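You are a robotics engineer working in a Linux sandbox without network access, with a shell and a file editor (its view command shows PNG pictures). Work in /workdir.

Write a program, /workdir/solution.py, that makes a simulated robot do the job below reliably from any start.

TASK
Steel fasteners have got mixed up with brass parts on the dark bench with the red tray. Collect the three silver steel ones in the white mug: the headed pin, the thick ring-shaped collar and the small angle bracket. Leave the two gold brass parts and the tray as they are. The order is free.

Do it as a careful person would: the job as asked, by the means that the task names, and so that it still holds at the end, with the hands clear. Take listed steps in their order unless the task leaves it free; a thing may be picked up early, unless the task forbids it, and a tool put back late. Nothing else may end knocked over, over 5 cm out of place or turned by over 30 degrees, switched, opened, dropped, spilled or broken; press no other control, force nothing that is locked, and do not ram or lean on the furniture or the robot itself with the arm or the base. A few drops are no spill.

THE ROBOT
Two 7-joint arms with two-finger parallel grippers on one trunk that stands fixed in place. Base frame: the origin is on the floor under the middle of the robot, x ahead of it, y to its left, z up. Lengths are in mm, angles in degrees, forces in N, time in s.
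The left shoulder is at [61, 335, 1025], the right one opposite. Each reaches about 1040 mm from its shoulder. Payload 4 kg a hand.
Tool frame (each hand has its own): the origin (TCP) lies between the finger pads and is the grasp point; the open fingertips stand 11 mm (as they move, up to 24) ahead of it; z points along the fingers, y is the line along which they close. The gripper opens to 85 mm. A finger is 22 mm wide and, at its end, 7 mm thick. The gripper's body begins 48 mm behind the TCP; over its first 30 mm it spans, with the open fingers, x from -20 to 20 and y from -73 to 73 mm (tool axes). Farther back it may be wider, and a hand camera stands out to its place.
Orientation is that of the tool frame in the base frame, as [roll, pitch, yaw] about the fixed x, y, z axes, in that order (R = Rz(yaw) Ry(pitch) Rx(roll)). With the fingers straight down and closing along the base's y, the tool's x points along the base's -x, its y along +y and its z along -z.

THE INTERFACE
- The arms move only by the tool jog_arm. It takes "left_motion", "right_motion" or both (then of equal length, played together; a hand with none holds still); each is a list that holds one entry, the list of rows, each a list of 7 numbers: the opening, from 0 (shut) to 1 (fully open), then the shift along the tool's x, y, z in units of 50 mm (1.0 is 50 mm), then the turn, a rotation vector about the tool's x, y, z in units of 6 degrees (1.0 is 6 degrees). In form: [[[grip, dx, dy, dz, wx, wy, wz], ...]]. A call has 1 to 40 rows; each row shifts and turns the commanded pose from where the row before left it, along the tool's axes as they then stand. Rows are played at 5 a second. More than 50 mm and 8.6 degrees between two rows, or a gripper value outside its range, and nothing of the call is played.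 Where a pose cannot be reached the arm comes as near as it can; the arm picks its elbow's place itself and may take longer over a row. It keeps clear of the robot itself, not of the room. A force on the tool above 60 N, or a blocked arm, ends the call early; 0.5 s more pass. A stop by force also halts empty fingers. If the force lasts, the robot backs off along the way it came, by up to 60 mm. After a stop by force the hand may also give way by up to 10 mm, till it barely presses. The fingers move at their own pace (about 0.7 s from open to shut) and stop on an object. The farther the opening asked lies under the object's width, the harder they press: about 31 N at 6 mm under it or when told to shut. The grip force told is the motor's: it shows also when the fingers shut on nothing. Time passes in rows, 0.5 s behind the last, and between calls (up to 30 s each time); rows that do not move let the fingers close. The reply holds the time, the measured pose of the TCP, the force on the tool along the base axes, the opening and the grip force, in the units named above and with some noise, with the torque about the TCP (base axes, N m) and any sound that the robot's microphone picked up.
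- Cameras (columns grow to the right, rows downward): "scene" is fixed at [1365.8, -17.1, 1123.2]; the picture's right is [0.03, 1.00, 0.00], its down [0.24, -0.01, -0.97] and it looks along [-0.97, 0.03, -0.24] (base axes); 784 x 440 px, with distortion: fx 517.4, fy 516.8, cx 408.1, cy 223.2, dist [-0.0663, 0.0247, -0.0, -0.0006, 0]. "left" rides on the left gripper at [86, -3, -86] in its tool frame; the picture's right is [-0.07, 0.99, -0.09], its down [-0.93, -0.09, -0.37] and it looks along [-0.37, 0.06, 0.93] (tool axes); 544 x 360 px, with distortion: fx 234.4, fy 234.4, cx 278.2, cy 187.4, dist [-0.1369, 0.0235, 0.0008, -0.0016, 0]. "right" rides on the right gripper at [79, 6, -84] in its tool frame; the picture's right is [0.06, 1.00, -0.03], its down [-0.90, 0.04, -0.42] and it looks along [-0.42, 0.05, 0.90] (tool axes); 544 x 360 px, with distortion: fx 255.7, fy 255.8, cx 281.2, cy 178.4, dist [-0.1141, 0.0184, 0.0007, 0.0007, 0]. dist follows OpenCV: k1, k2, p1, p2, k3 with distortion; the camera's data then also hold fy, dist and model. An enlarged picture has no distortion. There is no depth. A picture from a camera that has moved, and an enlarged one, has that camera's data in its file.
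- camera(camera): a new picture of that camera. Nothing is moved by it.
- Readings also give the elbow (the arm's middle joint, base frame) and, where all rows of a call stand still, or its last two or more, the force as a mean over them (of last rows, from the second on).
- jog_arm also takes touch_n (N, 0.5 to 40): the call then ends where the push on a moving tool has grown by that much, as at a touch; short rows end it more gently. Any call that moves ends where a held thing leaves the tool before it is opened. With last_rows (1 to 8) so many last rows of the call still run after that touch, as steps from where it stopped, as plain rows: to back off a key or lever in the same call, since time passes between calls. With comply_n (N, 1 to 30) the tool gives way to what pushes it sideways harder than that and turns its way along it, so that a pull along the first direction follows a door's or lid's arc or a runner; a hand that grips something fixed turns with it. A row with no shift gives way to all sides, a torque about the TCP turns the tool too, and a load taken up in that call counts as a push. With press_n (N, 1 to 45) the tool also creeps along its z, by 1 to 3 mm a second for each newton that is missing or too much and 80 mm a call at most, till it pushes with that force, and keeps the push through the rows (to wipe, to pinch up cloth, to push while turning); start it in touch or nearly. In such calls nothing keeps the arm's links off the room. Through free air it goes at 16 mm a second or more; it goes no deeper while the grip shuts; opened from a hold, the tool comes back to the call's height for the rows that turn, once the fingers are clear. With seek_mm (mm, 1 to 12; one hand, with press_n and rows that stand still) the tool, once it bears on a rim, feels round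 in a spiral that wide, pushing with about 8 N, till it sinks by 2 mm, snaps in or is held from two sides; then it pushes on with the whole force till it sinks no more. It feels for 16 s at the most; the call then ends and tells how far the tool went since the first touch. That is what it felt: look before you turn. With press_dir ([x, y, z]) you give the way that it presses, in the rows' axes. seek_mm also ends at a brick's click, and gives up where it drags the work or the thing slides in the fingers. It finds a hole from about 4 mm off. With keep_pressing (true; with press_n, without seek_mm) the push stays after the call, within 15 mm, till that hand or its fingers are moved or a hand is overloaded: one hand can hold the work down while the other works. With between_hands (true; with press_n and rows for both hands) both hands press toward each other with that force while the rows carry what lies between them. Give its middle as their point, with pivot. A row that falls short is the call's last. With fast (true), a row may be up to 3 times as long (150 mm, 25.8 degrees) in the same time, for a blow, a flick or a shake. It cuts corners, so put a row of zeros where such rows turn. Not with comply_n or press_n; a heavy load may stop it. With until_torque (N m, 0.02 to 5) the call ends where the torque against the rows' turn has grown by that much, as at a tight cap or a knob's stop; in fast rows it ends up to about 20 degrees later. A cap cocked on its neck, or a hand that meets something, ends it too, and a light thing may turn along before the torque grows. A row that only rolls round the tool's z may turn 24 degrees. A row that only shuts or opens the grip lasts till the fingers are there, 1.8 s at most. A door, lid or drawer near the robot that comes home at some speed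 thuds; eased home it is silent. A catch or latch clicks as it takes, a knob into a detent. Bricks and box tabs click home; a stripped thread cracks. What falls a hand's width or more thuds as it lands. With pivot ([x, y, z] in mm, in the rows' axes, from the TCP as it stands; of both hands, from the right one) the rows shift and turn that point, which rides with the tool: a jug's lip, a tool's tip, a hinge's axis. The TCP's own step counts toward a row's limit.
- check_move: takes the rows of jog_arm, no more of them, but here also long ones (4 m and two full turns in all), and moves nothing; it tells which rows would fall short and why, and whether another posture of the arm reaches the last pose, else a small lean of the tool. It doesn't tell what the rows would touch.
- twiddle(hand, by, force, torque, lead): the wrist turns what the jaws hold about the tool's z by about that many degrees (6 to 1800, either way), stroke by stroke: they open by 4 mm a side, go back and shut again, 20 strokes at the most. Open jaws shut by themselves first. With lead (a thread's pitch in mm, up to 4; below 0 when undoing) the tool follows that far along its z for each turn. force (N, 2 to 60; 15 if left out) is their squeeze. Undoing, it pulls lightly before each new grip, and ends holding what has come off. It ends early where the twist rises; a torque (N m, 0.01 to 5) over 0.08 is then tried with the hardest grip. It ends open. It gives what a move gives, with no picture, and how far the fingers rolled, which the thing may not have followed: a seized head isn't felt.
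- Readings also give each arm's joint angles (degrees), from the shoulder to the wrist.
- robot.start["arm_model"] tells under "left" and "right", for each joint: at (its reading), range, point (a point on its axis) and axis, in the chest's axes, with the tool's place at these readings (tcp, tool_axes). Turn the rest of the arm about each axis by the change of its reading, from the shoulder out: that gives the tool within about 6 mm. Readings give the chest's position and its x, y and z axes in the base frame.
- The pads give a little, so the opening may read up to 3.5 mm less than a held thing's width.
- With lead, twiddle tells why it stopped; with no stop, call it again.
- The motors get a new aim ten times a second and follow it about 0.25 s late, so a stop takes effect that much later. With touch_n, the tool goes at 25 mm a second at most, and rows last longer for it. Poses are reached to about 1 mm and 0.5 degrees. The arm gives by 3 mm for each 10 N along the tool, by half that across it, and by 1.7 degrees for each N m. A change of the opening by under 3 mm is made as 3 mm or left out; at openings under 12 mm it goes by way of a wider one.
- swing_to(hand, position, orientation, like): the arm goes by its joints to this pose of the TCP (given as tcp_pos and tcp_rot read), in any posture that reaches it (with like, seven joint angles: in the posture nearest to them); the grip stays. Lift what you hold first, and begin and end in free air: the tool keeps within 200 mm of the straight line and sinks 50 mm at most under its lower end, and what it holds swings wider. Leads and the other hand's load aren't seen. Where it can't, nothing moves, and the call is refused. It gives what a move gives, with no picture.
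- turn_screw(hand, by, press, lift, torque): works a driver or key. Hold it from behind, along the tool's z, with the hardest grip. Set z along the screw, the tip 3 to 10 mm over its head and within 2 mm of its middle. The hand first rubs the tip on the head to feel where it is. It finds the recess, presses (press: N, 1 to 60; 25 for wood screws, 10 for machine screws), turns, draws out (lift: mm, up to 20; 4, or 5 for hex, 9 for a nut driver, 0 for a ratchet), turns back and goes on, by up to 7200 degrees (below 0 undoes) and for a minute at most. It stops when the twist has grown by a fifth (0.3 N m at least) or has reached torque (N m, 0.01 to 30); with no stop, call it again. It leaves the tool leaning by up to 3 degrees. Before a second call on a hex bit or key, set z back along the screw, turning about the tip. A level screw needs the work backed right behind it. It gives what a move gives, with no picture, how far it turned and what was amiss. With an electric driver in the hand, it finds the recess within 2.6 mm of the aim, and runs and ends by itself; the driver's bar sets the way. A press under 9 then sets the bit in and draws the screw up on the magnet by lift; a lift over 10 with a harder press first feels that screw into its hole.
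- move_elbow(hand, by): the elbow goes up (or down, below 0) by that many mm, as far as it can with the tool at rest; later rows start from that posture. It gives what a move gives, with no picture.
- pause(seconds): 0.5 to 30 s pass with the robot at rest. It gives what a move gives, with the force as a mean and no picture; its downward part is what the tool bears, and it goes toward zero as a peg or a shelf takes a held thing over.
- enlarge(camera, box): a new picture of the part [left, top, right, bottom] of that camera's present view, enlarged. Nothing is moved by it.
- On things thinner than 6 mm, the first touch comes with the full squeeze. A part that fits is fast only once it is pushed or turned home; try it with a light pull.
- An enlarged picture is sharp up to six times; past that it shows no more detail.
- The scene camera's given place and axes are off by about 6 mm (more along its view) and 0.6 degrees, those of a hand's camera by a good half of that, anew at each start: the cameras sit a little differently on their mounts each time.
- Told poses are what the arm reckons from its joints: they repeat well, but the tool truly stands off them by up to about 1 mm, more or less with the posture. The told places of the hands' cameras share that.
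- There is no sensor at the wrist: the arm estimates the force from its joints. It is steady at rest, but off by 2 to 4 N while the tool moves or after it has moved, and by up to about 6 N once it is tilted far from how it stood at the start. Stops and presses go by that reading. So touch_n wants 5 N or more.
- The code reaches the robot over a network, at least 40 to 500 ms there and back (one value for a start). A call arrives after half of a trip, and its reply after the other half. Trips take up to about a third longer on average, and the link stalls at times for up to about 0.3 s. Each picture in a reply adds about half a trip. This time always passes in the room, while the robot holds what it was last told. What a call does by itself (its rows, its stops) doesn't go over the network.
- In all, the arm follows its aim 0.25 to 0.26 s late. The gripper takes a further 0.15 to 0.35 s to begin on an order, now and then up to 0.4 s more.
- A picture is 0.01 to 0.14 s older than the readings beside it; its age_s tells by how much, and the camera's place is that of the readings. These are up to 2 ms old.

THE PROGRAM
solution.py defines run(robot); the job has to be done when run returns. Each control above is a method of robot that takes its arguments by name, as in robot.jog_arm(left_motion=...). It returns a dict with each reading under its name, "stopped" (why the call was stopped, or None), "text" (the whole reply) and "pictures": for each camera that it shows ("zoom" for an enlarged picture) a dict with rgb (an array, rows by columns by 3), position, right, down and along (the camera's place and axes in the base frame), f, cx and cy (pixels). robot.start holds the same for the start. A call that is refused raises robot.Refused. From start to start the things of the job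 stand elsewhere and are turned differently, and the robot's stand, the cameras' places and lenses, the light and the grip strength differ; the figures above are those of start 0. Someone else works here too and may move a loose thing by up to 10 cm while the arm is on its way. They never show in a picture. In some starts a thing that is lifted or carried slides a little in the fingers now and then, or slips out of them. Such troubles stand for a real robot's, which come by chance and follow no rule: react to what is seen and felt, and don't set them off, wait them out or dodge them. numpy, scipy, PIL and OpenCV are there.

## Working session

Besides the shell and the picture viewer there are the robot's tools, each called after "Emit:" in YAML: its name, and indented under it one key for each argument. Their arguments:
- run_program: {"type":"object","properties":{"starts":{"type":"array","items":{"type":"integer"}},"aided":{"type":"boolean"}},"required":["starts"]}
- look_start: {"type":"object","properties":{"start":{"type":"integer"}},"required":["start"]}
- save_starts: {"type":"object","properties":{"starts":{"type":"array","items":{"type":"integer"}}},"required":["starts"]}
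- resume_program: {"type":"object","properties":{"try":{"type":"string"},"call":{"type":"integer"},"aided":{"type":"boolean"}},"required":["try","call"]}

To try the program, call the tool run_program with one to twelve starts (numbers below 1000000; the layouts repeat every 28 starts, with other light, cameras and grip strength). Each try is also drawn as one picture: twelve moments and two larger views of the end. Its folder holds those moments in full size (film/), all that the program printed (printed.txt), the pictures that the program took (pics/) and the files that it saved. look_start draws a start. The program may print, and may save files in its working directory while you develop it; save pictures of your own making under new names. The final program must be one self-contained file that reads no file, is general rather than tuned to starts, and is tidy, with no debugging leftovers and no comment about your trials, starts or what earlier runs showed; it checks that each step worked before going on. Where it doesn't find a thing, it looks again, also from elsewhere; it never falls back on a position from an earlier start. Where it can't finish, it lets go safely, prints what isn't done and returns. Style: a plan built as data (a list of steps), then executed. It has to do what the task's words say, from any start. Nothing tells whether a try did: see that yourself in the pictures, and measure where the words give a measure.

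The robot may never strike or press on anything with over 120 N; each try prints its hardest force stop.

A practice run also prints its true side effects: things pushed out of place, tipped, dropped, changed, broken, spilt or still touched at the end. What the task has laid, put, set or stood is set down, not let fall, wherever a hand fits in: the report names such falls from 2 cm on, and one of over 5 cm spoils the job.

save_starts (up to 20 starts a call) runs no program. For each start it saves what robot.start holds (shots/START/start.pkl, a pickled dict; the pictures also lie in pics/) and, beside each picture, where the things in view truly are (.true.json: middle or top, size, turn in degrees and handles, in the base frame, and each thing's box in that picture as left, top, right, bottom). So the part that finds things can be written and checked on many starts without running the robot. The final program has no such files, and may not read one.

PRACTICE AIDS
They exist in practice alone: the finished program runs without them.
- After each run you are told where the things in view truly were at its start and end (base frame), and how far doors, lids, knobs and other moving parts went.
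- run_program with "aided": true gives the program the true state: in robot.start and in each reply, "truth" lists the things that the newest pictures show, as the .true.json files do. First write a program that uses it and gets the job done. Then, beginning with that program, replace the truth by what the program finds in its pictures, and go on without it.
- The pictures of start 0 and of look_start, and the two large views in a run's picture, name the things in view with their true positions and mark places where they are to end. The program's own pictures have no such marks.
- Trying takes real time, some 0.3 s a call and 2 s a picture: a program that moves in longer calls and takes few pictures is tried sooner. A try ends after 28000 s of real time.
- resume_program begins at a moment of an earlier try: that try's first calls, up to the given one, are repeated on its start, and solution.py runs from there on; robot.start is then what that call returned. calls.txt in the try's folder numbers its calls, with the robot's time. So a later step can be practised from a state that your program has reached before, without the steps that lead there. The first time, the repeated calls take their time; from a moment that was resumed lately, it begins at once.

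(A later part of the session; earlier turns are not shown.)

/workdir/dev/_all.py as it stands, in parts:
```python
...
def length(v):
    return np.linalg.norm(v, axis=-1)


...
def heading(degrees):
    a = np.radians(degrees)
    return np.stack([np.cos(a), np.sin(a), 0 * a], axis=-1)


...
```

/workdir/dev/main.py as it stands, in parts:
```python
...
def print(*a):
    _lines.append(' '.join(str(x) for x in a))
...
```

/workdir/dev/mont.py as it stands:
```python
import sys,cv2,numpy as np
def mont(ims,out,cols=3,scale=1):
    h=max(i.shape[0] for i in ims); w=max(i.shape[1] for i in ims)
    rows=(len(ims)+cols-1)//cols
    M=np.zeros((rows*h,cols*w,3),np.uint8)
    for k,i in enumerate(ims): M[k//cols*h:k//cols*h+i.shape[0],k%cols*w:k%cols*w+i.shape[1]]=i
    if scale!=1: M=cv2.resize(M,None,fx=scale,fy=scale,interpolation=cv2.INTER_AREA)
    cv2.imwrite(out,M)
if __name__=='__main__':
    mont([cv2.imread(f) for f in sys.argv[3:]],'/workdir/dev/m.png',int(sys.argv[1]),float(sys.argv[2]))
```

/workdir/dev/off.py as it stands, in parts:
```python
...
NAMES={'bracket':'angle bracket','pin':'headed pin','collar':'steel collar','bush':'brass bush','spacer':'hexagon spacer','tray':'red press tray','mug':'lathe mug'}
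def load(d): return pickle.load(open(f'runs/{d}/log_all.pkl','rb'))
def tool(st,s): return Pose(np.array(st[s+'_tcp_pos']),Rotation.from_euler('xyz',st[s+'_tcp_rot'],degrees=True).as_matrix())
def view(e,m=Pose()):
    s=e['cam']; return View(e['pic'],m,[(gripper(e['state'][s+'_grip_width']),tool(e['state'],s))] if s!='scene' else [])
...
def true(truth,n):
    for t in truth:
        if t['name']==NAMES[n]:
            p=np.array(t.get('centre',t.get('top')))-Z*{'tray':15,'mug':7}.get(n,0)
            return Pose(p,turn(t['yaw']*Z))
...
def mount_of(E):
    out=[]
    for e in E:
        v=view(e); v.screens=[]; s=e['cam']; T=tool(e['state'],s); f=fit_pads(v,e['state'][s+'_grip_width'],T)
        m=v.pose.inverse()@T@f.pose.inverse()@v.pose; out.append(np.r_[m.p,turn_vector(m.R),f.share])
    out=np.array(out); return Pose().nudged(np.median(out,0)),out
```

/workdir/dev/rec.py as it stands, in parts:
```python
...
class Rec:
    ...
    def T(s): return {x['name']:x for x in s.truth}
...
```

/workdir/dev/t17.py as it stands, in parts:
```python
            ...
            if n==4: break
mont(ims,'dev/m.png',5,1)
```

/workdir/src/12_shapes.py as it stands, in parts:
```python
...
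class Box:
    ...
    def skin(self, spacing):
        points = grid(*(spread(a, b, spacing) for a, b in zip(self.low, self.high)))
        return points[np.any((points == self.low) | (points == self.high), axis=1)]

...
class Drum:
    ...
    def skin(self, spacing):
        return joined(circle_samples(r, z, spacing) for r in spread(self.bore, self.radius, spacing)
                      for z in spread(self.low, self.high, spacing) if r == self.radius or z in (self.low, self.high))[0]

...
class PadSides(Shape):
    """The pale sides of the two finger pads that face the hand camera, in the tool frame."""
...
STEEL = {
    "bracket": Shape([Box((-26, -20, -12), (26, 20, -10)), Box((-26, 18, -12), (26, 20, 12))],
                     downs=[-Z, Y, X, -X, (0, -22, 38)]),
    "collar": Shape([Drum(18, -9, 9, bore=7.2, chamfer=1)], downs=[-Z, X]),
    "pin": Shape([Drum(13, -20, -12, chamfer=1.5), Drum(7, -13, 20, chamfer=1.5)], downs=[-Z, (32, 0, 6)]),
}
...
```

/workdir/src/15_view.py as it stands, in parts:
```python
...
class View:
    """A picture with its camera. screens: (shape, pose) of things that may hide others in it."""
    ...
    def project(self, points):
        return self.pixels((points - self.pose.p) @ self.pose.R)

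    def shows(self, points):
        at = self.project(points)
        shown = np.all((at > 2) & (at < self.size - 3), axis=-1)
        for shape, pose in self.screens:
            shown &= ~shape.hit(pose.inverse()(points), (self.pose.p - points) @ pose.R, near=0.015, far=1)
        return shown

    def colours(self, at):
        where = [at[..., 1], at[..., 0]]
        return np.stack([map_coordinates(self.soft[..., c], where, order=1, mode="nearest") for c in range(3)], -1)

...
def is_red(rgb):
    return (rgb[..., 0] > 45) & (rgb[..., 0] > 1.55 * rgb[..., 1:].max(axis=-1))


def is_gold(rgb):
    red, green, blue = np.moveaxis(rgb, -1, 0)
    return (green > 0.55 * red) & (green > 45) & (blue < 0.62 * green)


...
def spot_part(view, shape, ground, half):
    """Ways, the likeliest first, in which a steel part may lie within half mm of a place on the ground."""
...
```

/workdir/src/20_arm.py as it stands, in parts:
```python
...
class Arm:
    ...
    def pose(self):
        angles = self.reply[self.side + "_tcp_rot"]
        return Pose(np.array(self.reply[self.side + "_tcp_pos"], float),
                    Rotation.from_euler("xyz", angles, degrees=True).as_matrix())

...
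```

Emit:
run_program:
  starts: [28,29,32,33,34,35]
  aided: true

```text
start 28: the program ran to its end; ended at 511 s after 281 calls; force stops 0; side effects: none; picture: runs/016_start28/film.png
truly, at the start (base frame, mm): steel collar middle [703.0, -159.0, 760.0], turned 90.0 degrees; lathe mug top [759.0, 147.0, 754.0], turned 63.0 degrees; headed pin middle [762.0, -79.0, 771.0], turned 90.0 degrees; angle bracket middle [702.0, 1.0, 763.0], turned 90.0 degrees; piercing punch middle [367.0, -200.0, 866.0], turned 128.0 degrees; piercing punch middle [340.0, 279.0, 866.0], turned 70.0 degrees; piercing punch middle [304.0, 188.0, 866.0], turned 97.0 degrees; piercing punch middle [331.0, -266.0, 866.0], turned -128.0 degrees; piercing punch middle [278.0, -117.0, 866.0], turned 82.0 degrees; piercing punch middle [309.0, -49.0, 866.0], turned 40.0 degrees; piercing punch middle [355.0, 27.0, 866.0], turned -133.0 degrees; piercing punch middle [322.0, 386.0, 866.0], turned 88.0 degrees; piercing punch middle [366.0, -434.0, 866.0], turned 135.0 degrees
truly, at the end (base frame, mm): steel collar middle [746.0, 146.0, 770.0], turned 86.0 degrees; lathe mug top [759.0, 145.0, 754.0], turned 62.0 degrees; headed pin middle [774.0, 141.0, 797.0], turned 123.0 degrees; angle bracket middle [759.0, 146.0, 779.0], turned 180.0 degrees; piercing punch middle [366.0, -434.0, 866.0], turned 135.0 degrees; piercing punch middle [322.0, 386.0, 866.0], turned 88.0 degrees; piercing punch middle [340.0, 279.0, 866.0], turned 70.0 degrees; piercing punch middle [331.0, -266.0, 866.0], turned -128.0 degrees; piercing punch middle [367.0, -200.0, 866.0], turned 128.0 degrees; piercing punch middle [304.0, 188.0, 866.0], turned 97.0 degrees
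SCR drop bracket [708.  72. 913.]
put the bracket in the mug: test drop
TOUCH [721.7 -25.  781.6] [ 0.75  0.11 -0.1 ] [2.4, -1.5, 1.3]
put the bracket in the mug: the bracket was set down to be taken anew
SCR drop collar [717. -63. 890.]
put the collar in the mug: test drop
SCR drop pin [775. -52. 914.]
put the pin in the mug: test drop
DEV elbow out 352 low 1158 pics 62

start 29: the program ran to its end; ended at 654 s after 342 calls; force stops 0; side effects: none; picture: runs/016_start29/film.png
truly, at the start (base frame, mm): steel collar middle [471.0, 245.0, 755.0], turned -90.0 degrees; lathe mug top [497.0, -113.0, 749.0], turned 78.0 degrees; headed pin middle [411.0, 165.0, 766.0], turned -90.0 degrees; angle bracket middle [471.0, 85.0, 758.0], turned -90.0 degrees; mug middle [500.0, -95.0, 790.0], turned 78.0 degrees; brass bush middle [396.0, 245.0, 758.0], turned -90.0 degrees; hexagon spacer middle [396.0, 80.0, 761.0], turned -90.0 degrees; red press tray middle [441.0, 165.0, 757.0], turned -90.0 degrees; piercing punch middle [807.0, -123.0, 861.0], turned 121.0 degrees
truly, at the end (base frame, mm): steel collar middle [487.0, -107.0, 768.0], turned -55.0 degrees; lathe mug top [498.0, -114.0, 749.0], turned 77.0 degrees; headed pin middle [503.0, -132.0, 771.0], turned -33.0 degrees; angle bracket middle [498.0, -114.0, 769.0], turned 120.0 degrees
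put the bracket in the mug: the bracket is no longer where it was
SCR drop bracket [487.  30. 907.]
put the bracket in the mug: test drop
put the bracket in the mug: the bracket was set down to be taken anew
put the collar in the mug: it slipped out of the fingers
SCR drop collar [480. 125. 896.]
put the collar in the mug: test drop
SCR drop pin [464.   0. 913.]
put the pin in the mug: test drop
DEV elbow out 361 low 1202 pics 74

start 32: the program ran to its end; ended at 3870 s after 2255 calls; force stops 0; side effects: none; picture: runs/016_start32/film.png
truly, at the start (base frame, mm): steel collar middle [439.0, 230.0, 761.0], turned -89.0 degrees; lathe mug top [517.0, -96.0, 755.0], turned 103.0 degrees; headed pin middle [380.0, 149.0, 772.0], turned -89.0 degrees; angle bracket middle [441.0, 71.0, 764.0], turned -89.0 degrees; mug middle [513.0, -78.0, 796.0], turned 103.0 degrees; piercing punch middle [753.0, 403.0, 868.0], turned -142.0 degrees; brass bush middle [364.0, 229.0, 764.0], turned -89.0 degrees; hexagon spacer middle [366.0, 64.0, 767.0], turned -89.0 degrees; red press tray middle [410.0, 150.0, 763.0], turned -89.0 degrees; piercing punch middle [807.0, 176.0, 868.0], turned -39.0 degrees; piercing punch middle [857.0, 269.0, 868.0], turned 38.0 degrees; piercing punch middle [821.0, -67.0, 868.0], turned 72.0 degrees; piercing punch middle [806.0, -23.0, 868.0], turned -108.0 degrees
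truly, at the end (base frame, mm): steel collar middle [512.0, -96.0, 764.0], turned -145.0 degrees; lathe mug top [517.0, -96.0, 755.0], turned 103.0 degrees; headed pin middle [500.0, -104.0, 793.0], turned -112.0 degrees; angle bracket middle [474.0, 23.0, 790.0], turned -93.0 degrees
put the bracket in the mug: the bracket is no longer where it was
SCR drop bracket [481.  28. 913.]
put the bracket in the mug: test drop
put the bracket in the mug: the bracket is nowhere in sight
put the bracket in the mug: the bracket is nowhere in sight
put the bracket in the mug: the bracket is nowhere in sight
put the bracket in the mug: the bracket is nowhere in sight
SCR drop collar [442. 205. 899.]
put the collar in the mug: test drop
SCR drop pin [426.  61. 918.]
put the pin in the mug: test drop
put the bracket in the mug: the bracket is nowhere in sight
put the bracket in the mug: the bracket is nowhere in sight
put the bracket in the mug: the bracket is nowhere in sight
put the bracket in the mug: the bracket is nowhere in sight
put the bracket in the mug: the bracket is nowhere in sight
put the bracket in the mug: the bracket is nowhere in sight
Not done: the bracket is not in the mug
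DEV elbow out 463 low 1242 pics 700

start 33: the program ran to its end; ended at 500 s after 268 calls; force stops 0; side effects: none; picture: runs/016_start33/film.png
truly, at the start (base frame, mm): steel collar middle [377.0, 185.0, 754.0], turned -87.0 degrees; lathe mug top [330.0, -142.0, 748.0], turned -26.0 degrees; headed pin middle [321.0, 102.0, 765.0], turned -87.0 degrees; angle bracket middle [386.0, 26.0, 757.0], turned -87.0 degrees; mug middle [346.0, -150.0, 788.0], turned -26.0 degrees; brass bush middle [302.0, 181.0, 757.0], turned -87.0 degrees; red press tray middle [351.0, 104.0, 756.0], turned -87.0 degrees; piercing punch middle [766.0, 177.0, 860.0], turned -33.0 degrees; hexagon spacer middle [311.0, 16.0, 760.0], turned -87.0 degrees; piercing punch middle [858.0, 303.0, 860.0], turned 67.0 degrees; piercing punch middle [769.0, -130.0, 860.0], turned -79.0 degrees
truly, at the end (base frame, mm): steel collar middle [341.0, -136.0, 759.0], turned -35.0 degrees; lathe mug top [329.0, -146.0, 748.0], turned -23.0 degrees; headed pin middle [330.0, -165.0, 770.0], turned -118.0 degrees; angle bracket middle [329.0, -145.0, 760.0], turned 66.0 degrees
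find the tray and the mug: the red tray is not in sight
find the tray and the mug: the red tray is not in sight
SCR drop bracket [385. -15. 901.]
put the bracket in the mug: test drop
SCR drop collar [344. -34. 893.]
put the collar in the mug: test drop
SCR drop pin [323. -51. 911.]
put the pin in the mug: test drop
DEV elbow out 431 low 1281 pics 65

start 34: the program ran to its end; ended at 2303 s after 1723 calls; force stops 0; side effects: fit bracket on the floor; picture: runs/016_start34/film.png
truly, at the start (base frame, mm): steel collar middle [459.0, 206.0, 756.0], turned -88.0 degrees; lathe mug top [411.0, -247.0, 750.0], turned -47.0 degrees; headed pin middle [402.0, 124.0, 767.0], turned -88.0 degrees; angle bracket middle [465.0, 46.0, 759.0], turned -88.0 degrees; mug middle [423.0, -260.0, 790.0], turned -47.0 degrees; brass bush middle [384.0, 203.0, 759.0], turned -88.0 degrees; hexagon spacer middle [390.0, 38.0, 762.0], turned -88.0 degrees; red press tray middle [432.0, 125.0, 758.0], turned -88.0 degrees; piercing punch middle [823.0, -99.0, 862.0], turned 98.0 degrees
truly, at the end (base frame, mm): steel collar middle [421.0, -244.0, 759.0], turned -93.0 degrees; lathe mug top [411.0, -247.0, 750.0], turned -47.0 degrees; headed pin middle [392.0, -252.0, 784.0], turned -135.0 degrees; angle bracket middle [322.0, -292.0, 19.0], turned -147.0 degrees
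TOUCH [483.   78.8 790.8] [-0.71 -5.31 -9.51] [-1.3, 0.0, -1.0]
TOUCH [482.9  78.6 790.5] [-0.61 -5.11 -9.21] [-1.0, -1.3, 0.4]
put the bracket in the mug: the fingers met something beside the bracket
SCR drop bracket [ 446. -156.  918.]
put the bracket in the mug: test drop
put the bracket in the mug: the bracket is nowhere in sight
put the bracket in the mug: the bracket is nowhere in sight
put the bracket in the mug: the bracket is nowhere in sight
put the bracket in the mug: the bracket is nowhere in sight
SCR drop collar [431. -38. 894.]
put the collar in the mug: test drop
put the pin in the mug: it slipped out of the fingers
put the pin in the mug: it slipped out of the fingers
SCR drop pin [400.  95. 911.]
put the pin in the mug: test drop
put the pin in the mug: it slipped out of the fingers
put the pin in the mug: it slipped out of the fingers
TOUCH [ 404.5 -248.3  886. ] [  0.75   0.4  -58.23] [0.9, -1.8, 1.0]
put the bracket in the mug: the bracket is nowhere in sight
put the bracket in the mug: the bracket is nowhere in sight
put the bracket in the mug: the bracket is nowhere in sight
put the bracket in the mug: the bracket is nowhere in sight
put the bracket in the mug: the bracket is nowhere in sight
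put the bracket in the mug: the bracket is nowhere in sight
Not done: the bracket is not in the mug
DEV elbow out 554 low 1142 pics 518

start 35: the program ran to its end; ended at 1805 s after 1049 calls; force stops 0; side effects: none; picture: runs/016_start35/film.png
truly, at the start (base frame, mm): steel collar middle [491.0, 92.0, 764.0], turned -95.0 degrees; lathe mug top [581.0, -240.0, 758.0], turned 160.0 degrees; headed pin middle [425.0, 17.0, 775.0], turned -95.0 degrees; angle bracket middle [479.0, -67.0, 767.0], turned -95.0 degrees; brass bush middle [417.0, 98.0, 767.0], turned -95.0 degrees; mug middle [564.0, -233.0, 799.0], turned 160.0 degrees; hexagon spacer middle [404.0, -66.0, 770.0], turned -95.0 degrees; red press tray middle [455.0, 15.0, 766.0], turned -95.0 degrees
truly, at the end (base frame, mm): steel collar middle [595.0, -237.0, 767.0], turned -150.0 degrees; lathe mug top [580.0, -240.0, 758.0], turned 159.0 degrees; headed pin middle [576.0, -257.0, 769.0], turned -130.0 degrees; angle bracket middle [580.0, -242.0, 793.0], turned -113.0 degrees
SCR drop bracket [ 522. -111.  911.]
put the bracket in the mug: test drop
put the bracket in the mug: the bracket is nowhere in sight
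put the bracket in the mug: the bracket is nowhere in sight
put the bracket in the mug: the bracket is nowhere in sight
put the bracket in the mug: the bracket is nowhere in sight
put the bracket in the mug: the bracket is nowhere in sight
SCR drop collar [530. -59. 902.]
put the collar in the mug: test drop
SCR drop pin [ 504. -121.  919.]
put the pin in the mug: test drop
TOUCH [ 524.9 -152.6  790.4] [ -2.01  -4.79 -12.54] [0.1, -0.5, -3.0]
TOUCH [ 524.3 -153.   789.2] [ -1.41  -4.39 -11.34] [0.7, -1.4, -3.0]
put the pin in the mug: the fingers met something beside the pin
TOUCH [ 522.6 -161.4  793.2] [ -1.12  -2.89 -12.59] [-0.3, -0.2, -0.4]
TOUCH [ 522.9 -161.5  792.8] [ -1.42  -2.79 -12.19] [-1.5, 0.9, 0.0]
put the pin in the mug: the fingers met something beside the pin
put the bracket in the mug: the bracket was set down to be taken anew
DEV elbow out 485 low 1267 pics 305
```

```bash
cd /workdir && grep -B3 -h "slipped out" runs/01[2356]*/full.txt | grep "^--" | grep -v "^--$" | grep -v reach_for; grep -n "choose_transfer pin" -B2 -A7 runs/016_start34/full.txt | cut -c1-170; grep -n "choose_transfer bracket" -B2 -A8 runs/016_start34/full.txt | head -12| cut -c1-170; grep -n "choose_transfer pin" -B2 -A8 runs/016_start35/full.txt | cut -c1-170; grep TRAY runs/016_start33/full.txt
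cat > dev/showpart.py <<'E'
from off import *
ims=[]
for a in sys.argv[1:]:
    run,name,lo,n=a.split(':'); L=load(run); k=0
    for i,e in enumerate(L[1:],1):
        t=[t for t in e['truth'] if t['name']==NAMES[name]]
        if e['state']['time_s']<float(lo) or not t: continue
        t=t[0]; v=view(e); c=np.array(t['centre'])
        if not v.shows(c): continue
        u=v.project(c); sc=v.focal[0]/((c-v.pose.p)@v.pose.R[:,2]); w=int(130*sc)
        im=cv2.resize(cv2.getRectSubPix(v.rgb[...,::-1].astype(np.uint8),(w,w),tuple(map(float,u))),(280,280),interpolation=cv2.INTER_CUBIC)
        cv2.putText(im,f"{run[-2:]}:{i} t{t['tilt']} {e['tag'].split('/')[0]}",(5,20),0,.6,(0,255,255),2); ims.append(im); k+=1
        if k==int(n): break
mont(ims,'dev/m.png',5,1)
E
Q=1 python dev/showpart.py 016_start32:bracket:150:5 016_start35:bracket:100:5 016_start34:bracket:50:5
```

```text
-- 197 take pin
-- 238 take pin
-- 244 carry pin
-- 152 take collar
-- 136 take collar
-- 85 take bracket
-- 293 take pin
-- 81 take bracket
-- 348 take collar
-- 1022 take pin
-- 1064 take pin
-- 1154 take pin
-- 1198 take pin
-- 1203 carry pin
517-   rival 5
518-   ERR pin [-0.13  2.08  0.48] yaw 88 tilt 0/0
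519:-- 1007 choose_transfer pin
520-WAY pin right 19 True 14 38 [401.87 126.08 794.27   0.    -0.     0.    59.99] [ 404.18 -247.49  827.67   -2.39    6.58    0.     20.  ]
521--- 1007 reach_for pin
522-LAST [-0.77 -1.12 -0.15] [0.78]
523-   ERR pin [-0.9   0.96  0.33] yaw 88 tilt 0/0
524--- 1022 take pin
525-put the pin in the mug: it slipped out of the fingers
526--- 1036 check_mug pin
--
535-   rival 3
536-   ERR pin [-0.19  2.25  0.81] yaw 84 tilt 0/0
537:-- 1051 choose_transfer pin
538-WAY pin right 19 True 14 38 [397.81 129.25 794.6    0.    -0.     0.    59.99] [ 404.17 -247.51  827.53   -2.39    6.58    0.     20.  ]
539--- 1051 reach_for pin
540-LAST [-0.99 -0.92 -0.25] [0.78]
541-   ERR pin [-1.19  1.33  0.56] yaw 84 tilt 0/0
542--- 1064 take pin
543-put the pin in the mug: it slipped out of the fingers
544--- 1077 check_mug pin
--
553-   rival 3
554-   ERR pin [-2.14  0.97  0.57] yaw 64 tilt 0/0
555:-- 1092 choose_transfer pin
556-WAY pin right 19 True 14 38 [397.85 133.97 794.36   0.    -0.01   0.    59.99] [ 404.27 -247.4   827.56   -2.39    6.58    0.     20.  ]
557--- 1092 reach_for pin
558-LAST [0.6  0.67 0.02] [0.78]
559-   ERR pin [-1.54  1.63  0.59] yaw 64 tilt 0/0
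560--- 1106 take pin
561--- 1112 carry pin
562-SCR drop pin [400.  95. 911.]
--
574-   rival -1
575-   ERR pin [ 0.43  1.56 -0.39] yaw 98 tilt 0/0
576:-- 1140 choose_transfer pin
577-WAY pin right 19 True 14 38 [406.43 113.56 793.4   -0.     0.     0.    44.99] [ 404.01 -247.41  827.52   -2.39    6.58    0.     20.  ]
578--- 1140 reach_for pin
579-LAST [-1.53 -0.88 -0.04] [0.79]
580-   ERR pin [-1.09  0.68 -0.43] yaw 98 tilt 0/0
581--- 1154 take pin
582-put the pin in the mug: it slipped out of the fingers
583--- 1167 check_mug pin
--
592-   rival 6
593-   ERR pin [-0.84  3.28  1.04] yaw 76 tilt 0/0
594:-- 1183 choose_transfer pin
595-WAY pin right 19 True 14 38 [414.16 110.28 794.83   0.    -0.     0.    45.  ] [ 404.2  -247.78  827.61   -2.39    6.58    0.     20.  ]
596--- 1183 reach_for pin
597-LAST [-0.49 -1.   -0.25] [0.76]
598-   ERR pin [-1.32  2.28  0.79] yaw 76 tilt 0/0
599--- 1198 take pin
600--- 1203 carry pin
601-SOUND 1204.9 heard: thud
--
612-   rival -1
613-   ERR pin [0.47 2.25 0.76] yaw 110 tilt 0/0
614:-- 1229 choose_transfer pin
615-WAY pin right 19 True 14 38 [446.47  48.25 794.55   0.     0.    -0.    44.98] [ 404.07 -247.76  827.59   -2.39    6.58    0.     20.  ]
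616--- 1229 reach_for pin
617-LAST [-1.07 -0.91 -0.29] [0.75]
618-   ERR pin [-0.6   1.33  0.48] yaw 110 tilt 0/0
619--- 1243 take pin
620--- 1248 carry pin
621--- 1253 lower pin
45-   rival 80
46-   ERR bracket [-1.29  1.4  -0.76] yaw 1 tilt 0/0
47:-- 64 choose_transfer bracket
48-WAY bracket right 95 True 2 9 [481.51  73.56 780.34 -29.96  -1.39   0.    92.69] [ 402.89 -230.48  844.09  -33.25   12.97    0.   -100.  ]
49--- 64 reach_for bracket
50-LAST [ 0.78 -0.07  0.95] [0.86]
51-   ERR bracket [-0.5   1.33  0.18] yaw 1 tilt 0/0
52-TOUCH [483.   78.8 790.8] [-0.71 -5.31 -9.51] [-1.3, 0.0, -1.0]
53-TOUCH [482.9  78.6 790.5] [-0.61 -5.11 -9.21] [-1.0, -1.3, 0.4]
54-put the bracket in the mug: the fingers met something beside the bracket
55--- 97 check_mug bracket
--
633-   rival 0
634-   ERR pin [-0.15  0.17 -0.83] yaw 95 tilt 0/0
635:-- 1370 choose_transfer pin
636-WAY pin right 19 True 14 38 [424.85  17.17 800.96  -0.     0.     0.    45.04] [ 574.09 -242.29  834.61   -2.39    6.58    0.     20.  ]
637--- 1370 reach_for pin
638-LAST [-0.09 -0.47  0.26] [0.84]
639-   ERR pin [-0.25 -0.3  -0.57] yaw 95 tilt 0/0
640--- 1389 take pin
641--- 1395 carry pin
642-SCR drop pin [ 504. -121.  919.]
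643-SOUND 1400.4 heard: thud
--
654-   rival 20
655-   ERR pin [-0.22 -0.18 -3.83] yaw -73 tilt 101/101
656:-- 1430 choose_transfer pin
657-WAY pin right 40 True 26 50 [ 523.31 -155.32  776.54  -19.12    3.24    0.     80.38] [ 582.9  -239.13  838.55    2.39   -6.58    0.     20.  ]
658--- 1430 reach_for pin
659-LAST [-0.42 -2.07  1.32] [0.76]
660-   ERR pin [-0.65 -2.25 -2.51] yaw -73 tilt 101/101
661-TOUCH [ 524.9 -152.6  790.4] [ -2.01  -4.79 -12.54] [0.1, -0.5, -3.0]
662-TOUCH [ 524.3 -153.   789.2] [ -1.41  -4.39 -11.34] [0.7, -1.4, -3.0]
663-put the pin in the mug: the fingers met something beside the pin
664--- 1467 check_mug pin
--
673-   rival 17
674-   ERR pin [-0.33 -0.33 -3.9 ] yaw -72 tilt 101/101
675:-- 1489 choose_transfer pin
676-WAY pin right 45 True 26 50 [ 521.88 -162.72  779.97   -9.26    1.51    0.     80.76] [ 584.23 -238.74  836.51   -0.     -0.      0.     20.  ]
677--- 1489 reach_for pin
678-LAST [-0.4  -1.57  0.64] [0.69]
679-   ERR pin [-0.74 -1.9  -3.26] yaw -73 tilt 101/101
680-TOUCH [ 522.6 -161.4  793.2] [ -1.12  -2.89 -12.59] [-0.3, -0.2, -0.4]
681-TOUCH [ 522.9 -161.5  792.8] [ -1.42  -2.79 -12.19] [-1.5, 0.9, 0.0]
682-put the pin in the mug: the fingers met something beside the pin
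683--- 1519 check_mug pin
--
692-   rival 16
693-   ERR pin [-0.21 -0.34 -3.77] yaw -73 tilt 101/101
694:-- 1541 choose_transfer pin
695-WAY pin right 44 True 26 50 [ 523.32 -155.48  776.6   -19.11    3.23    0.    -99.59] [ 577.73 -241.03  838.47   -2.39    6.58    0.     20.  ]
696--- 1541 reach_for pin
697-LAST [-0.32  0.07  0.42] [0.62]
698-   ERR pin [-0.52 -0.27 -3.35] yaw -73 tilt 101/101
699--- 1562 take pin
700--- 1568 carry pin
701--- 1576 lower pin
702-HELD pin [-0.22  0.09  0.49] 1.2336320754507004 [0.74]
TRAY 1.0480779802467952
TRAYFIT (array([303.05, 140.67, 703.  ]), array([0.92, 0.39]), 0.9998018896426822)
TRAY 1.0540353140316177
TRAYFIT (array([303.05, 140.67, 703.  ]), array([0.  , 0.  , 0.92, 0.39]), 0.9998018896426822)
TRAY 1.4650514321533352
TRAYFIT (array([350.53, 103.2 , 740.51]), array([0.91, 0.79, 0.  , 0.87]), 1.00566646831393)
```

View /workdir/dev/m.png

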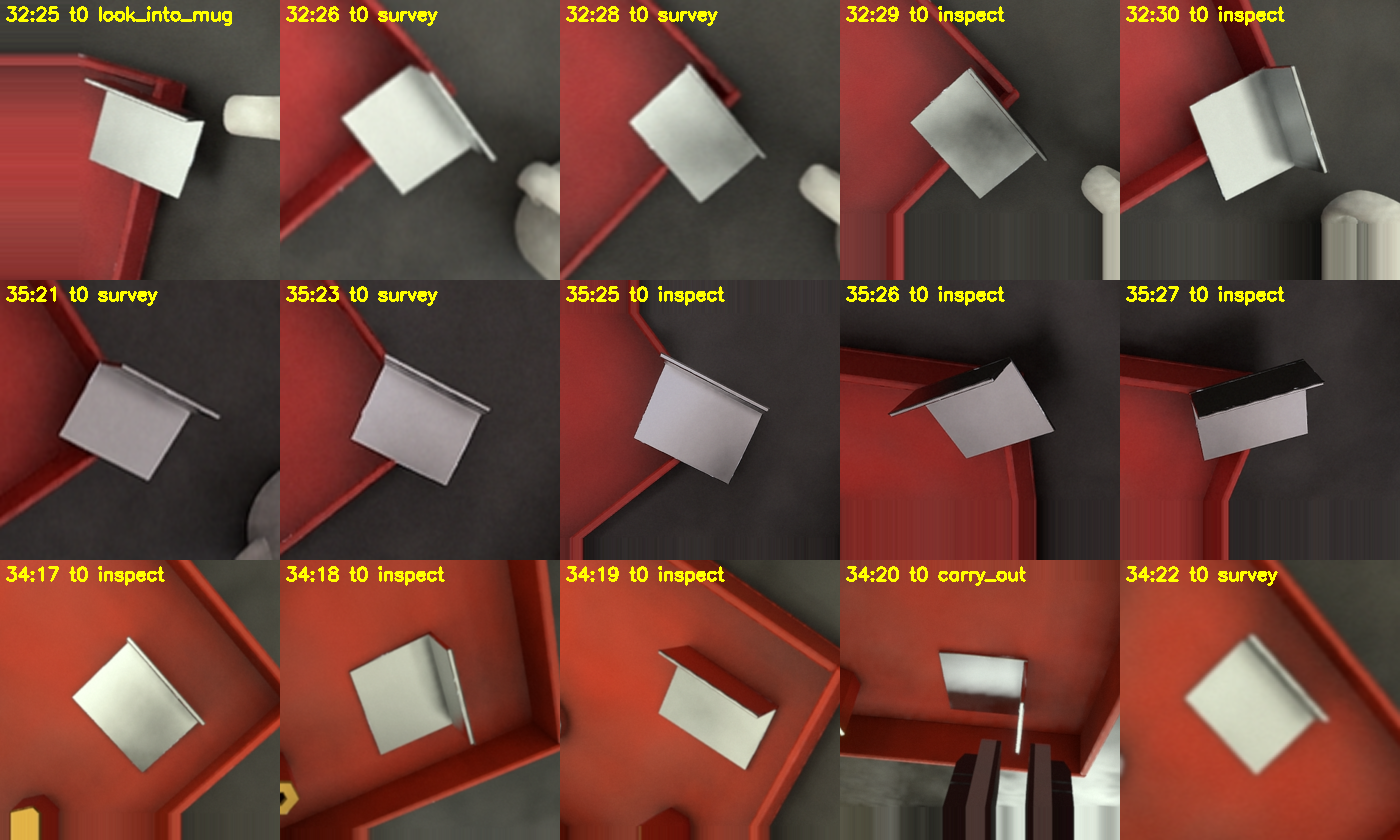

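```bash
cd /workdir && python - <<'E'
import glob,re,numpy as np,pickle
for f in sorted(glob.glob('runs/01[2356]*/full.txt')):
    t=open(f).read(); out=[]
    for m in re.finditer(r'HELD (\w+) \[(.*?)\] (\S+)',t):
        d=np.array([float(x) for x in m[2].split()])
        if np.linalg.norm(d)>2 or float(m[3])>3: out.append((m[1],d.round(1).tolist(),round(float(m[3]))))
    L=pickle.load(open(f.replace('full.txt','log_all.pkl'),'rb'))
    z=[x['top'][2]-7 for e in L[1:] for x in e['truth'] if x['name']=='lathe mug'][0]
    tz=float(re.findall(r'TRAYFIT \(array\(\[(.*?)\]',t)[-1].split(',')[2])
    mz=[(float(a.split()[2]),float(c)) for a,b,c in re.findall(r'MUGFIT \[(.*?)\] \[(.*?)\] (\S+)',t) if min(map(float,b.split()))>.55][0]
    ez=[float(a.split()[2]) for a in re.findall(r'rival.*\n   ERR \w+ \[(.*?)\]',t)][:3]
    print(f[5:16],'tray %.1f mug %.1f size %.3f'%(tz-z,mz[0]-z,mz[1]),ez,'slips',t.count('slipped'),out)
E
cat dev/sliptest.py | head -50; cat runs/009_start12/printed.txt | head -40; sed -n 28,46p runs/016_start34/full.txt
```

```text
012_start12 tray 1.0 mug 0.8 size 1.000 [1.29, 1.51, 0.65] slips 2 []
012_start14 tray 5.7 mug 1.2 size 0.999 [-0.12, 1.28, 2.47] slips 1 [('bracket', [0.9, -0.0, 2.8], 2), ('collar', [-2.8, 0.3, 4.2], 0)]
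012_start3/ tray -2.8 mug 0.4 size 1.002 [0.65, 0.07, 0.72] slips 0 [('pin', [-1.3, -0.2, -0.4], 3)]
012_start8/ tray 3.6 mug -1.0 size 1.005 [-0.85, 0.25, 0.09] slips 1 [('collar', [0.0, 0.2, 0.0], 4)]
013_start0/ tray -1.2 mug -0.6 size 1.004 [-0.23, -0.09, -0.29] slips 0 [('pin', [-0.9, 0.0, -0.8], 3)]
013_start1/ tray 0.6 mug -0.3 size 1.002 [-0.03, -0.42, 0.75] slips 0 [('bracket', [1.2, 0.2, 1.6], 4)]
013_start11 tray 0.6 mug 0.3 size 1.001 [1.3, 0.23, 1.19] slips 0 [('collar', [0.2, 0.3, 0.6], 4)]
013_start13 tray 0.8 mug -0.4 size 1.002 [-0.38, 0.48, -0.4] slips 2 [('collar', [-0.5, -0.1, 0.9], 4)]
013_start15 tray 1.6 mug -1.4 size 1.005 [-0.64, -0.68, -0.98] slips 0 []
013_start9/ tray 0.4 mug 1.4 size 0.997 [1.1, 1.47, 1.12] slips 0 []
015_start30 tray 2.5 mug 0.7 size 1.000 [0.72, 0.51, 1.33] slips 0 [('collar', [-0.5, -0.0, 1.1], 3)]
015_start31 tray 1.6 mug 0.8 size 0.999 [-0.62, -1.36, -0.61] slips 1 [('bracket', [-0.8, -0.3, 4.0], 6)]
015_start39 tray 3.9 mug 1.3 size 0.999 [0.3, 0.95, 0.31] slips 0 [('bracket', [0.1, 0.1, 2.8], 13), ('collar', [-0.6, 0.3, 0.8], 3)]
015_start41 tray 3.8 mug 0.9 size 0.998 [0.4, -0.23, 0.02] slips 0 [('pin', [-2.6, 0.3, 0.6], 1)]
016_start28 tray -0.4 mug 1.5 size 0.997 [1.16, 0.47, 0.32] slips 0 []
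016_start29 tray 3.1 mug 1.2 size 0.997 [1.33, 1.17, -0.02] slips 1 [('bracket', [-0.8, 0.3, 3.2], 2), ('collar', [-0.5, -0.1, 0.6], 4), ('pin', [-1.0, 0.1, 1.9], 2)]
016_start32 tray 1.7 mug 0.5 size 1.000 [1.22, 1.17, 0.59] slips 0 []
016_start33 tray -0.5 mug 0.5 size 1.000 [0.71, 0.31, 0.81] slips 0 [('collar', [-0.1, 0.0, 0.0], 4)]
016_start34 tray -3.3 mug 0.7 size 1.003 [-0.76, 2.12, 0.34] slips 4 [('collar', [-0.7, -0.1, 1.7], 4)]
016_start35 tray -1.4 mug -0.5 size 1.001 [-0.67, -0.42, -1.34] slips 0 [('collar', [0.2, 0.0, 0.4], 4)]

def run(robot):
    robot=Rec(robot)
    arms={s:Arm(robot,s) for s in('left','right')}
    a=arms['right']; b=arms['left']
    b.unwind(Pose(np.array([330,430,1200.]),attitude(0*X,0)))
    a.unwind(Pose(np.array([380,60,1050.]),attitude(-15*Y,0))); a.look()
    for rep in range(3):
      for n in ['angle bracket','headed pin','steel collar']:
        T=robot.T(); c=np.array(T[n]['centre']); yaw=T[n]['yaw']
        if T[n]['tilt'] not in(0,180): print(n,'tilted'); continue
        if n=='angle bracket':
            R=attitude(0*X,yaw%180); tip=c+19*heading(yaw+90)-6*Z; w=2
        else: R=attitude(-15*heading(a.bearing(c)+90),a.bearing(c)); tip=c+[0,0,-3 if n=='steel collar' else -2]; w=36 if n=='steel collar' else 14
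        g=Pose(tip-R[:,2]*tip_reach(w),R); a.opening=w+22
        a.move(a.pose.at_height(900),g.at_height(900),g.shifted(30*Z),exact=True)
        a.feel(g,5); a.grip(0)
        rel=lambda: a.pose.inverse()(np.array(robot.T()[n]['centre']))
        print(n,a.reply['time_s'],a.width,a.reply['right_grip_force'],rel(),end=' ')
        try:
            a.move(g.shifted(110*Z),step=12); print(rel(),end=' ')
            a.move(g.shifted([0,-40 if n[0]=='s' else 40,110]),g.shifted(110*Z),step=12); print(rel(),robot.T()[n]['tilt'])
            a.move(g.shifted(15*Z),step=20); a.feel(g)
        except Trouble as e: print(e,a.reply['time_s'],a.pose.p-g.p,a.width)
        a.grip(w+22)
angle bracket 33.7 1.9 24.2 [  0.6 -20.   18.1] the right arm stopped in row 12 (right hand): the held thing left the tool; the commanded pose is now the measured one 36.4 [ 0.4  0.6 85.6] 0.0
headed pin 49.9 13.9 29.2 [ 0.4 -0.6 21.9] [ 0.7 -0.3 21.5] [ 0.3 -0.5 21.4] 0
steel collar 75.6 35.5 29.7 [ 1.1 -0.5 20.3] [ 1.1 -0.6 19.8] [ 0.5 -0.6 20.2] 0
angle bracket 102.5 1.9 23.8 [  1.6 -19.3  18.9] [  1.3 -20.1  18.4] [  1.4 -19.8  18.3] 0
headed pin 128.6 13.7 29.8 [-0.3 -0.1 23.2] the right arm stopped in row 10 (right hand): the held thing left the tool; the commanded pose is now the measured one 131.0 [-0.1 -0.6 68.9] 0.0
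steel collar 140.7 35.5 29.9 [ 1.8 -0.4 20.8] SOUND 143.8 heard: thud
the right arm stopped in row 14 (right hand): the held thing left the tool; the commanded pose is now the measured one 143.8 [  0.3   0.1 103. ] 0.0
angle bracket 157.5 1.9 23.3 [ -0.6 -19.7  18.3] [  0.  -19.1  18. ] [ -0.5 -19.   17.8] 0
headed pin 183.9 13.7 29.1 [ 1.6 -0.5 22.9] [ 0.6 -0.3 22.3] [ 1.2 -0.4 23.1] 0
steel collar 209.3 34.8 29.6 [ 0.5 -0.4 20.4] [ 0.5 -0.8 20. ] [-0.  -0.1 20. ] 0
MUGFIT [ 411.96 -245.11  743.7 ] [0.97 0.99] 1.002506139663328
-- 39 check_mug bracket
MUGSEEN [0.48 0.   0.14] [0.99] [238.]
-- 42 find_part bracket
GUESS bracket 115 [466.35  48.84 747.08]
GUESS collar 100 [458.85 208.84 754.71]
GUESS pin 40 [461.35 206.34 765.71]
GUESS pin 26 [481.35  43.84 756.28]
GUESS pin 24 [482.6   55.09 756.28]
GUESS pin 21 [482.6   35.09 756.28]
BRASS 2 tray [432.6  126.34 742.1 ] [0.96]
ELBOW [280.1, -293.1, 1382.0] [209.1, -231.9, 1406.2] -26.279399012841907
INSPECT bracket 1 (152, array([0.94]), 1.0)
   rival 135
INSPECT bracket 2 (127, array([0.54, 0.89]), 0.997)
   rival 114
INSPECT bracket 3 (103, array([0.87, 0.48, 0.56]), 0.995)
   rival 80
   ERR bracket [-1.29  1.4  -0.76] yaw 1 tilt 0/0
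```

```bash
cd /workdir && cat > dev/t19.py <<'E'
from off import *
ims=[]
for run in sorted(os.path.basename(d) for d in glob.glob('runs/01[356]*')):
    L=load(run); M={}
    for e in L[1:]:
        if 'calibrate' in e['tag']: M[e['cam']]=mount_of([e])[0]
    e=next(e for e in L[1:] if 'survey' in e['tag']); v=view(e,M[e['cam']]); out=[]
    for n in STEEL:
        p=true(e['truth'],n); sh=STEEL[n]
        outline = cv2.convexHull(np.rint(v.project(p(sh.corners))).astype(np.int32))
        col = v.soft[cv2.fillConvexPoly(np.zeros(v.rgb.shape[:2], np.uint8), outline, 1) > 0]
        g=np.r_[p.p[:2],p(sh.corners)[:,2].min()]
        G=[(round(s),round(length(q.p-p.p))) for s,q in islice(spot_part(v,sh,g,15),2)]
        out.append((n,round(float(is_red(col).mean()),2),round(float(is_gold(col).mean()),2),G))
    print(run,out)
    u=v.project(p.p); ims.append(cv2.resize(cv2.getRectSubPix(v.rgb[...,::-1].astype(np.uint8),(50,50),tuple(map(float,u))),(200,200),interpolation=cv2.INTER_CUBIC))
mont(ims,'dev/m.png',8,.8)
E
Q=1 python dev/t19.py
```

```text
013_start0 [('bracket', 0.05, 0.0, [(121, 1), (101, 2)]), ('collar', 0.07, 0.0, [(122, 1), (23, 11)]), ('pin', 0.08, 0.0, [(56, 2)])]
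013_start1 [('bracket', 0.14, 0.0, [(114, 2), (100, 11)]), ('collar', 0.22, 0.0, [(122, 3), (19, 11)]), ('pin', 0.2, 0.0, [(56, 2)])]
013_start11 [('bracket', 0.1, 0.0, [(108, 3), (97, 2)]), ('collar', 0.1, 0.0, [(119, 2), (17, 11)]), ('pin', 0.14, 0.0, [(60, 0)])]
013_start13 [('bracket', 0.1, 0.0, [(123, 0), (94, 0)]), ('collar', 0.11, 0.0, [(121, 2), (26, 11)]), ('pin', 0.14, 0.0, [(62, 2)])]
013_start15 [('bracket', 0.08, 0.0, [(104, 1), (102, 12)]), ('collar', 0.15, 0.0, [(120, 2), (21, 10)]), ('pin', 0.12, 0.0, [(56, 0)])]
013_start9 [('bracket', 0.05, 0.0, [(111, 0), (96, 11)]), ('collar', 0.12, 0.0, [(124, 2), (22, 10)]), ('pin', 0.11, 0.0, [(60, 2)])]
015_start30 [('bracket', 0.1, 0.0, [(102, 1), (94, 11)]), ('collar', 0.16, 0.0, [(119, 1), (21, 10)]), ('pin', 0.18, 0.0, [(59, 1)])]
015_start31 [('bracket', 0.07, 0.0, [(120, 2), (114, 2)]), ('collar', 0.14, 0.0, [(118, 1), (35, 9)]), ('pin', 0.12, 0.0, [(66, 2)])]
015_start39 [('bracket', 0.1, 0.0, [(110, 3), (107, 2)]), ('collar', 0.17, 0.0, [(119, 3), (21, 10)]), ('pin', 0.2, 0.0, [(44, 1)])]
015_start41 [('bracket', 0.07, 0.0, [(119, 2), (110, 2)]), ('collar', 0.13, 0.0, [(119, 1), (20, 10)]), ('pin', 0.13, 0.0, [(64, 0)])]
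016_start28 [('bracket', 0.1, 0.0, [(125, 1), (103, 3)]), ('collar', 0.15, 0.0, [(123, 0), (24, 11)]), ('pin', 0.21, 0.0, [(49, 2)])]
016_start29 [('bracket', 0.08, 0.0, [(124, 2), (114, 3)]), ('collar', 0.17, 0.0, [(121, 2), (25, 10)]), ('pin', 0.13, 0.0, [(71, 1)])]
016_start32 [('bracket', 0.08, 0.0, [(108, 2), (105, 2)]), ('collar', 0.1, 0.0, [(121, 3), (20, 11)]), ('pin', 0.12, 0.0, [(53, 0)])]
016_start33 [('bracket', 0.08, 0.0, [(107, 2), (100, 3)]), ('collar', 0.17, 0.0, [(119, 1), (25, 10)]), ('pin', 0.16, 0.0, [(52, 1)])]
016_start34 [('bracket', 0.09, 0.0, [(115, 3), (101, 12)]), ('collar', 0.11, 0.0, [(122, 2), (26, 10)]), ('pin', 0.13, 0.0, [(27, 1)])]
016_start35 [('bracket', 0.11, 0.0, [(97, 1), (86, 11)]), ('collar', 0.13, 0.0, [(118, 1), (16, 11)]), ('pin', 0.18, 0.0, [(64, 1)])]
```

View /workdir/dev/m.png

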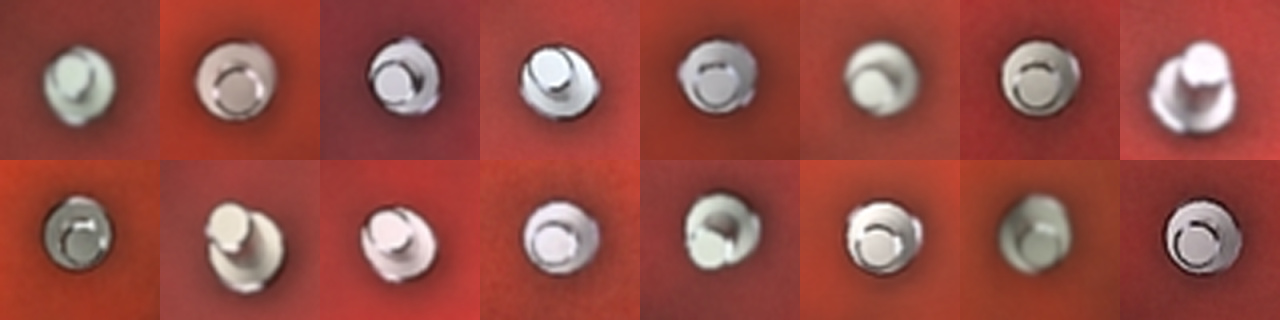

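Emit:
save_starts:
  starts: [56,57,58,59,60,61,62,63,64,65,66,67,68,69,70,71,85,86,88,89]

```text
shots/56: start.pkl, pics/000_scene.true.json, pics/000_right.true.json, pics/000_left.true.json
shots/57: start.pkl, pics/000_scene.true.json, pics/000_right.true.json, pics/000_left.true.json
shots/58: start.pkl, pics/000_scene.true.json, pics/000_right.true.json, pics/000_left.true.json
shots/59: start.pkl, pics/000_scene.true.json, pics/000_right.true.json, pics/000_left.true.json
shots/60: start.pkl, pics/000_scene.true.json, pics/000_right.true.json, pics/000_left.true.json
shots/61: start.pkl, pics/000_scene.true.json, pics/000_right.true.json, pics/000_left.true.json
shots/62: start.pkl, pics/000_scene.true.json, pics/000_right.true.json, pics/000_left.true.json
shots/63: start.pkl, pics/000_scene.true.json, pics/000_right.true.json, pics/000_left.true.json
shots/64: start.pkl, pics/000_scene.true.json, pics/000_right.true.json, pics/000_left.true.json
shots/65: start.pkl, pics/000_scene.true.json, pics/000_right.true.json, pics/000_left.true.json
shots/66: start.pkl, pics/000_scene.true.json, pics/000_right.true.json, pics/000_left.true.json
shots/67: start.pkl, pics/000_scene.true.json, pics/000_right.true.json, pics/000_left.true.json
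shots/68: start.pkl, pics/000_scene.true.json, pics/000_right.true.json, pics/000_left.true.json
shots/69: start.pkl, pics/000_scene.true.json, pics/000_right.true.json, pics/000_left.true.json
shots/70: start.pkl, pics/000_scene.true.json, pics/000_right.true.json, pics/000_left.true.json
shots/71: start.pkl, pics/000_scene.true.json, pics/000_right.true.json, pics/000_left.true.json
shots/85: start.pkl, pics/000_scene.true.json, pics/000_right.true.json, pics/000_left.true.json
shots/86: start.pkl, pics/000_scene.true.json, pics/000_right.true.json, pics/000_left.true.json
shots/88: start.pkl, pics/000_scene.true.json, pics/000_right.true.json, pics/000_left.true.json
shots/89: start.pkl, pics/000_scene.true.json, pics/000_right.true.json, pics/000_left.true.json
```

```bash
cd /workdir && cat > dev/t20.py <<'E'
from off import *
r=lambda c: '%.2f/%.2f(%3d)'%(c[0]/c[1],c[2]/c[1],c[1])
def grey(rgb):
    c=rgb.reshape(-1,3); c=c[(c.min(1)>.55*c.max(1))&(c.max(1)<250)&(c.min(1)>25)]; return np.median(c/c[:,1:2],0)*100
for run in sorted(os.path.basename(d) for d in glob.glob('runs/01[2356]*')):
    L=load(run); M={}; C={}; G={}
    for e in L[1:]:
        if 'calibrate' in e['tag']:
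            s=e['cam']; M[s]=mount_of([e])[0]; v=view(e,M[s]); T=tool(e['state'],s)
            C[s]=np.median(v.colours(v.project(T(np.concatenate([b.skin(2) for b in PadSides(70).solids])))),0)
            G[s]=grey(View(L[0]['start']['pictures'][s]).soft)
    e=next(e for e in L[1:] if 'survey' in e['tag']); s=e['cam']; v=view(e,M[s])
    def ring(v,p,rad): return np.median(v.colours(v.project(p+rad*heading(np.arange(0,360,10)))),0)
    t=e['truth']; m=next(x for x in L[1:] if 'look_into' in x['tag'])
    print(run.ljust(12),'pad',r(C[s]),'start',r(G[s])[:9],'own',r(grey(v.soft))[:9],'mug',r(ring(view(m,M[s]),true(m['truth'],'mug').p+95*Z,37)),'collar',r(ring(v,true(t,'collar').p+9*Z,13)),'bush',r(ring(v,true(t,'bush').p+12*Z,9)),'tray',r(ring(v,true(t,'tray').p,10)))
E
Q=1 python dev/t20.py
```

```text
Traceback (most recent call last):
  File "/workdir/dev/t20.py", line 14, in <module>
    t=e['truth']; m=next(x for x in L[1:] if 'look_into' in x['tag'])
                    ~~~~^^^^^^^^^^^^^^^^^^^^^^^^^^^^^^^^^^^^^^^^^^^^^
StopIteration
```

```bash
cd /workdir && sed -i 's/01\[2356\]/01[356]/' dev/t20.py && cat >> dev/t20.py <<'E'
A=[]
for f in glob.glob('shots/*/start.pkl'):
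    st=pickle.load(open(f,'rb'))
    for s in('left','right'): v=View(st['pictures'][s]); A.append(np.r_[grey(v.soft)/100,np.median(v.soft)])
print(len(A)); print(np.percentile(A,[0,5,50,95,100],axis=0))
E
Q=1 python dev/t20.py
```

```text
013_start0   pad 0.97/0.94(110) start 0.99/0.94 own 0.99/0.88 mug 0.98/0.91(217) collar 0.95/0.94(210) bush 1.07/0.43(181) tray 2.59/0.89( 59)
013_start1   pad 1.11/0.97(113) start 1.16/1.01 own 1.16/0.92 mug 1.13/0.95(210) collar 1.07/0.95(238) bush 1.30/0.42(183) tray 3.09/0.72( 62)
013_start11  pad 1.03/1.05( 85) start 1.09/0.98 own 1.05/1.01 mug 1.04/1.02(195) collar 1.02/1.05(219) bush 1.21/0.45(164) tray 2.65/1.07( 54)
013_start13  pad 1.00/1.02(124) start 1.01/0.87 own 1.01/0.98 mug 0.99/1.01(235) collar 0.97/1.01(252) bush 1.10/0.53(210) tray 2.83/0.91( 67)
013_start15  pad 1.02/1.03(106) start 0.97/0.88 own 1.04/0.97 mug 1.01/1.00(234) collar 1.01/1.02(221) bush 1.14/0.42(204) tray 2.78/0.76( 60)
013_start9   pad 1.04/0.94(116) start 1.11/0.87 own 1.04/0.90 mug 1.00/0.92(234) collar 0.98/0.96(232) bush 1.09/0.56(207) tray 2.63/0.82( 68)
015_start30  pad 1.04/0.96(105) start 1.12/0.88 own 1.09/0.88 mug 1.04/0.93(205) collar 1.03/0.95(231) bush 1.20/0.39(198) tray 3.14/0.94( 53)
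015_start31  pad 1.05/1.06(139) start 1.07/0.93 own 1.10/0.99 mug 1.06/1.04(231) collar 1.06/1.03(231) bush 1.30/0.48(188) tray 2.90/0.94( 71)
015_start39  pad 1.01/0.95(117) start 1.01/0.87 own 1.03/0.89 mug 1.03/0.90(219) collar 1.00/0.93(226) bush 1.26/0.42(166) tray 3.04/0.62( 61)
015_start41  pad 1.06/0.96(121) start 1.16/0.90 own 1.10/0.89 mug 1.06/0.93(218) collar 1.04/0.94(235) bush 1.22/0.49(206) tray 2.54/0.92( 69)
016_start28  pad 1.11/1.00(119) start 0.99/0.87 own 1.16/0.95 mug 1.12/0.98(182) collar 1.04/1.02(243) bush 1.12/0.58(213) tray 3.35/0.91( 60)
016_start29  pad 1.05/1.02(115) start 1.10/1.01 own 1.09/0.97 mug 1.05/1.01(230) collar 1.03/1.02(245) bush 1.28/0.50(184) tray 2.82/0.77( 67)
016_start32  pad 0.98/0.95(110) start 1.03/0.94 own 1.02/0.91 mug 0.98/0.94(226) collar 0.96/0.96(246) bush 1.18/0.43(198) tray 2.66/0.95( 60)
016_start33  pad 1.04/0.98(123) start 1.01/0.97 own 1.07/0.93 mug 1.04/0.94(231) collar 1.00/0.98(254) bush 1.16/0.43(214) tray 2.73/0.73( 70)
016_start34  pad 1.00/0.91(117) start 1.04/0.88 own 1.02/0.84 mug 1.00/0.89(226) collar 0.98/0.91(233) bush 1.25/0.45(166) tray 2.71/0.66( 63)
016_start35  pad 1.09/1.02( 87) start 1.17/0.96 own 1.11/0.98 mug 1.06/1.00(164) collar 1.05/1.03(194) bush 1.15/0.56(176) tray 2.89/0.93( 52)
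72
[[ 0.94  1.    0.82 49.55]
 [ 0.97  1.    0.87 52.42]
 [ 1.06  1.    0.93 62.6 ]
 [ 1.16  1.    1.   71.46]
 [ 1.16  1.    1.05 77.77]]
```

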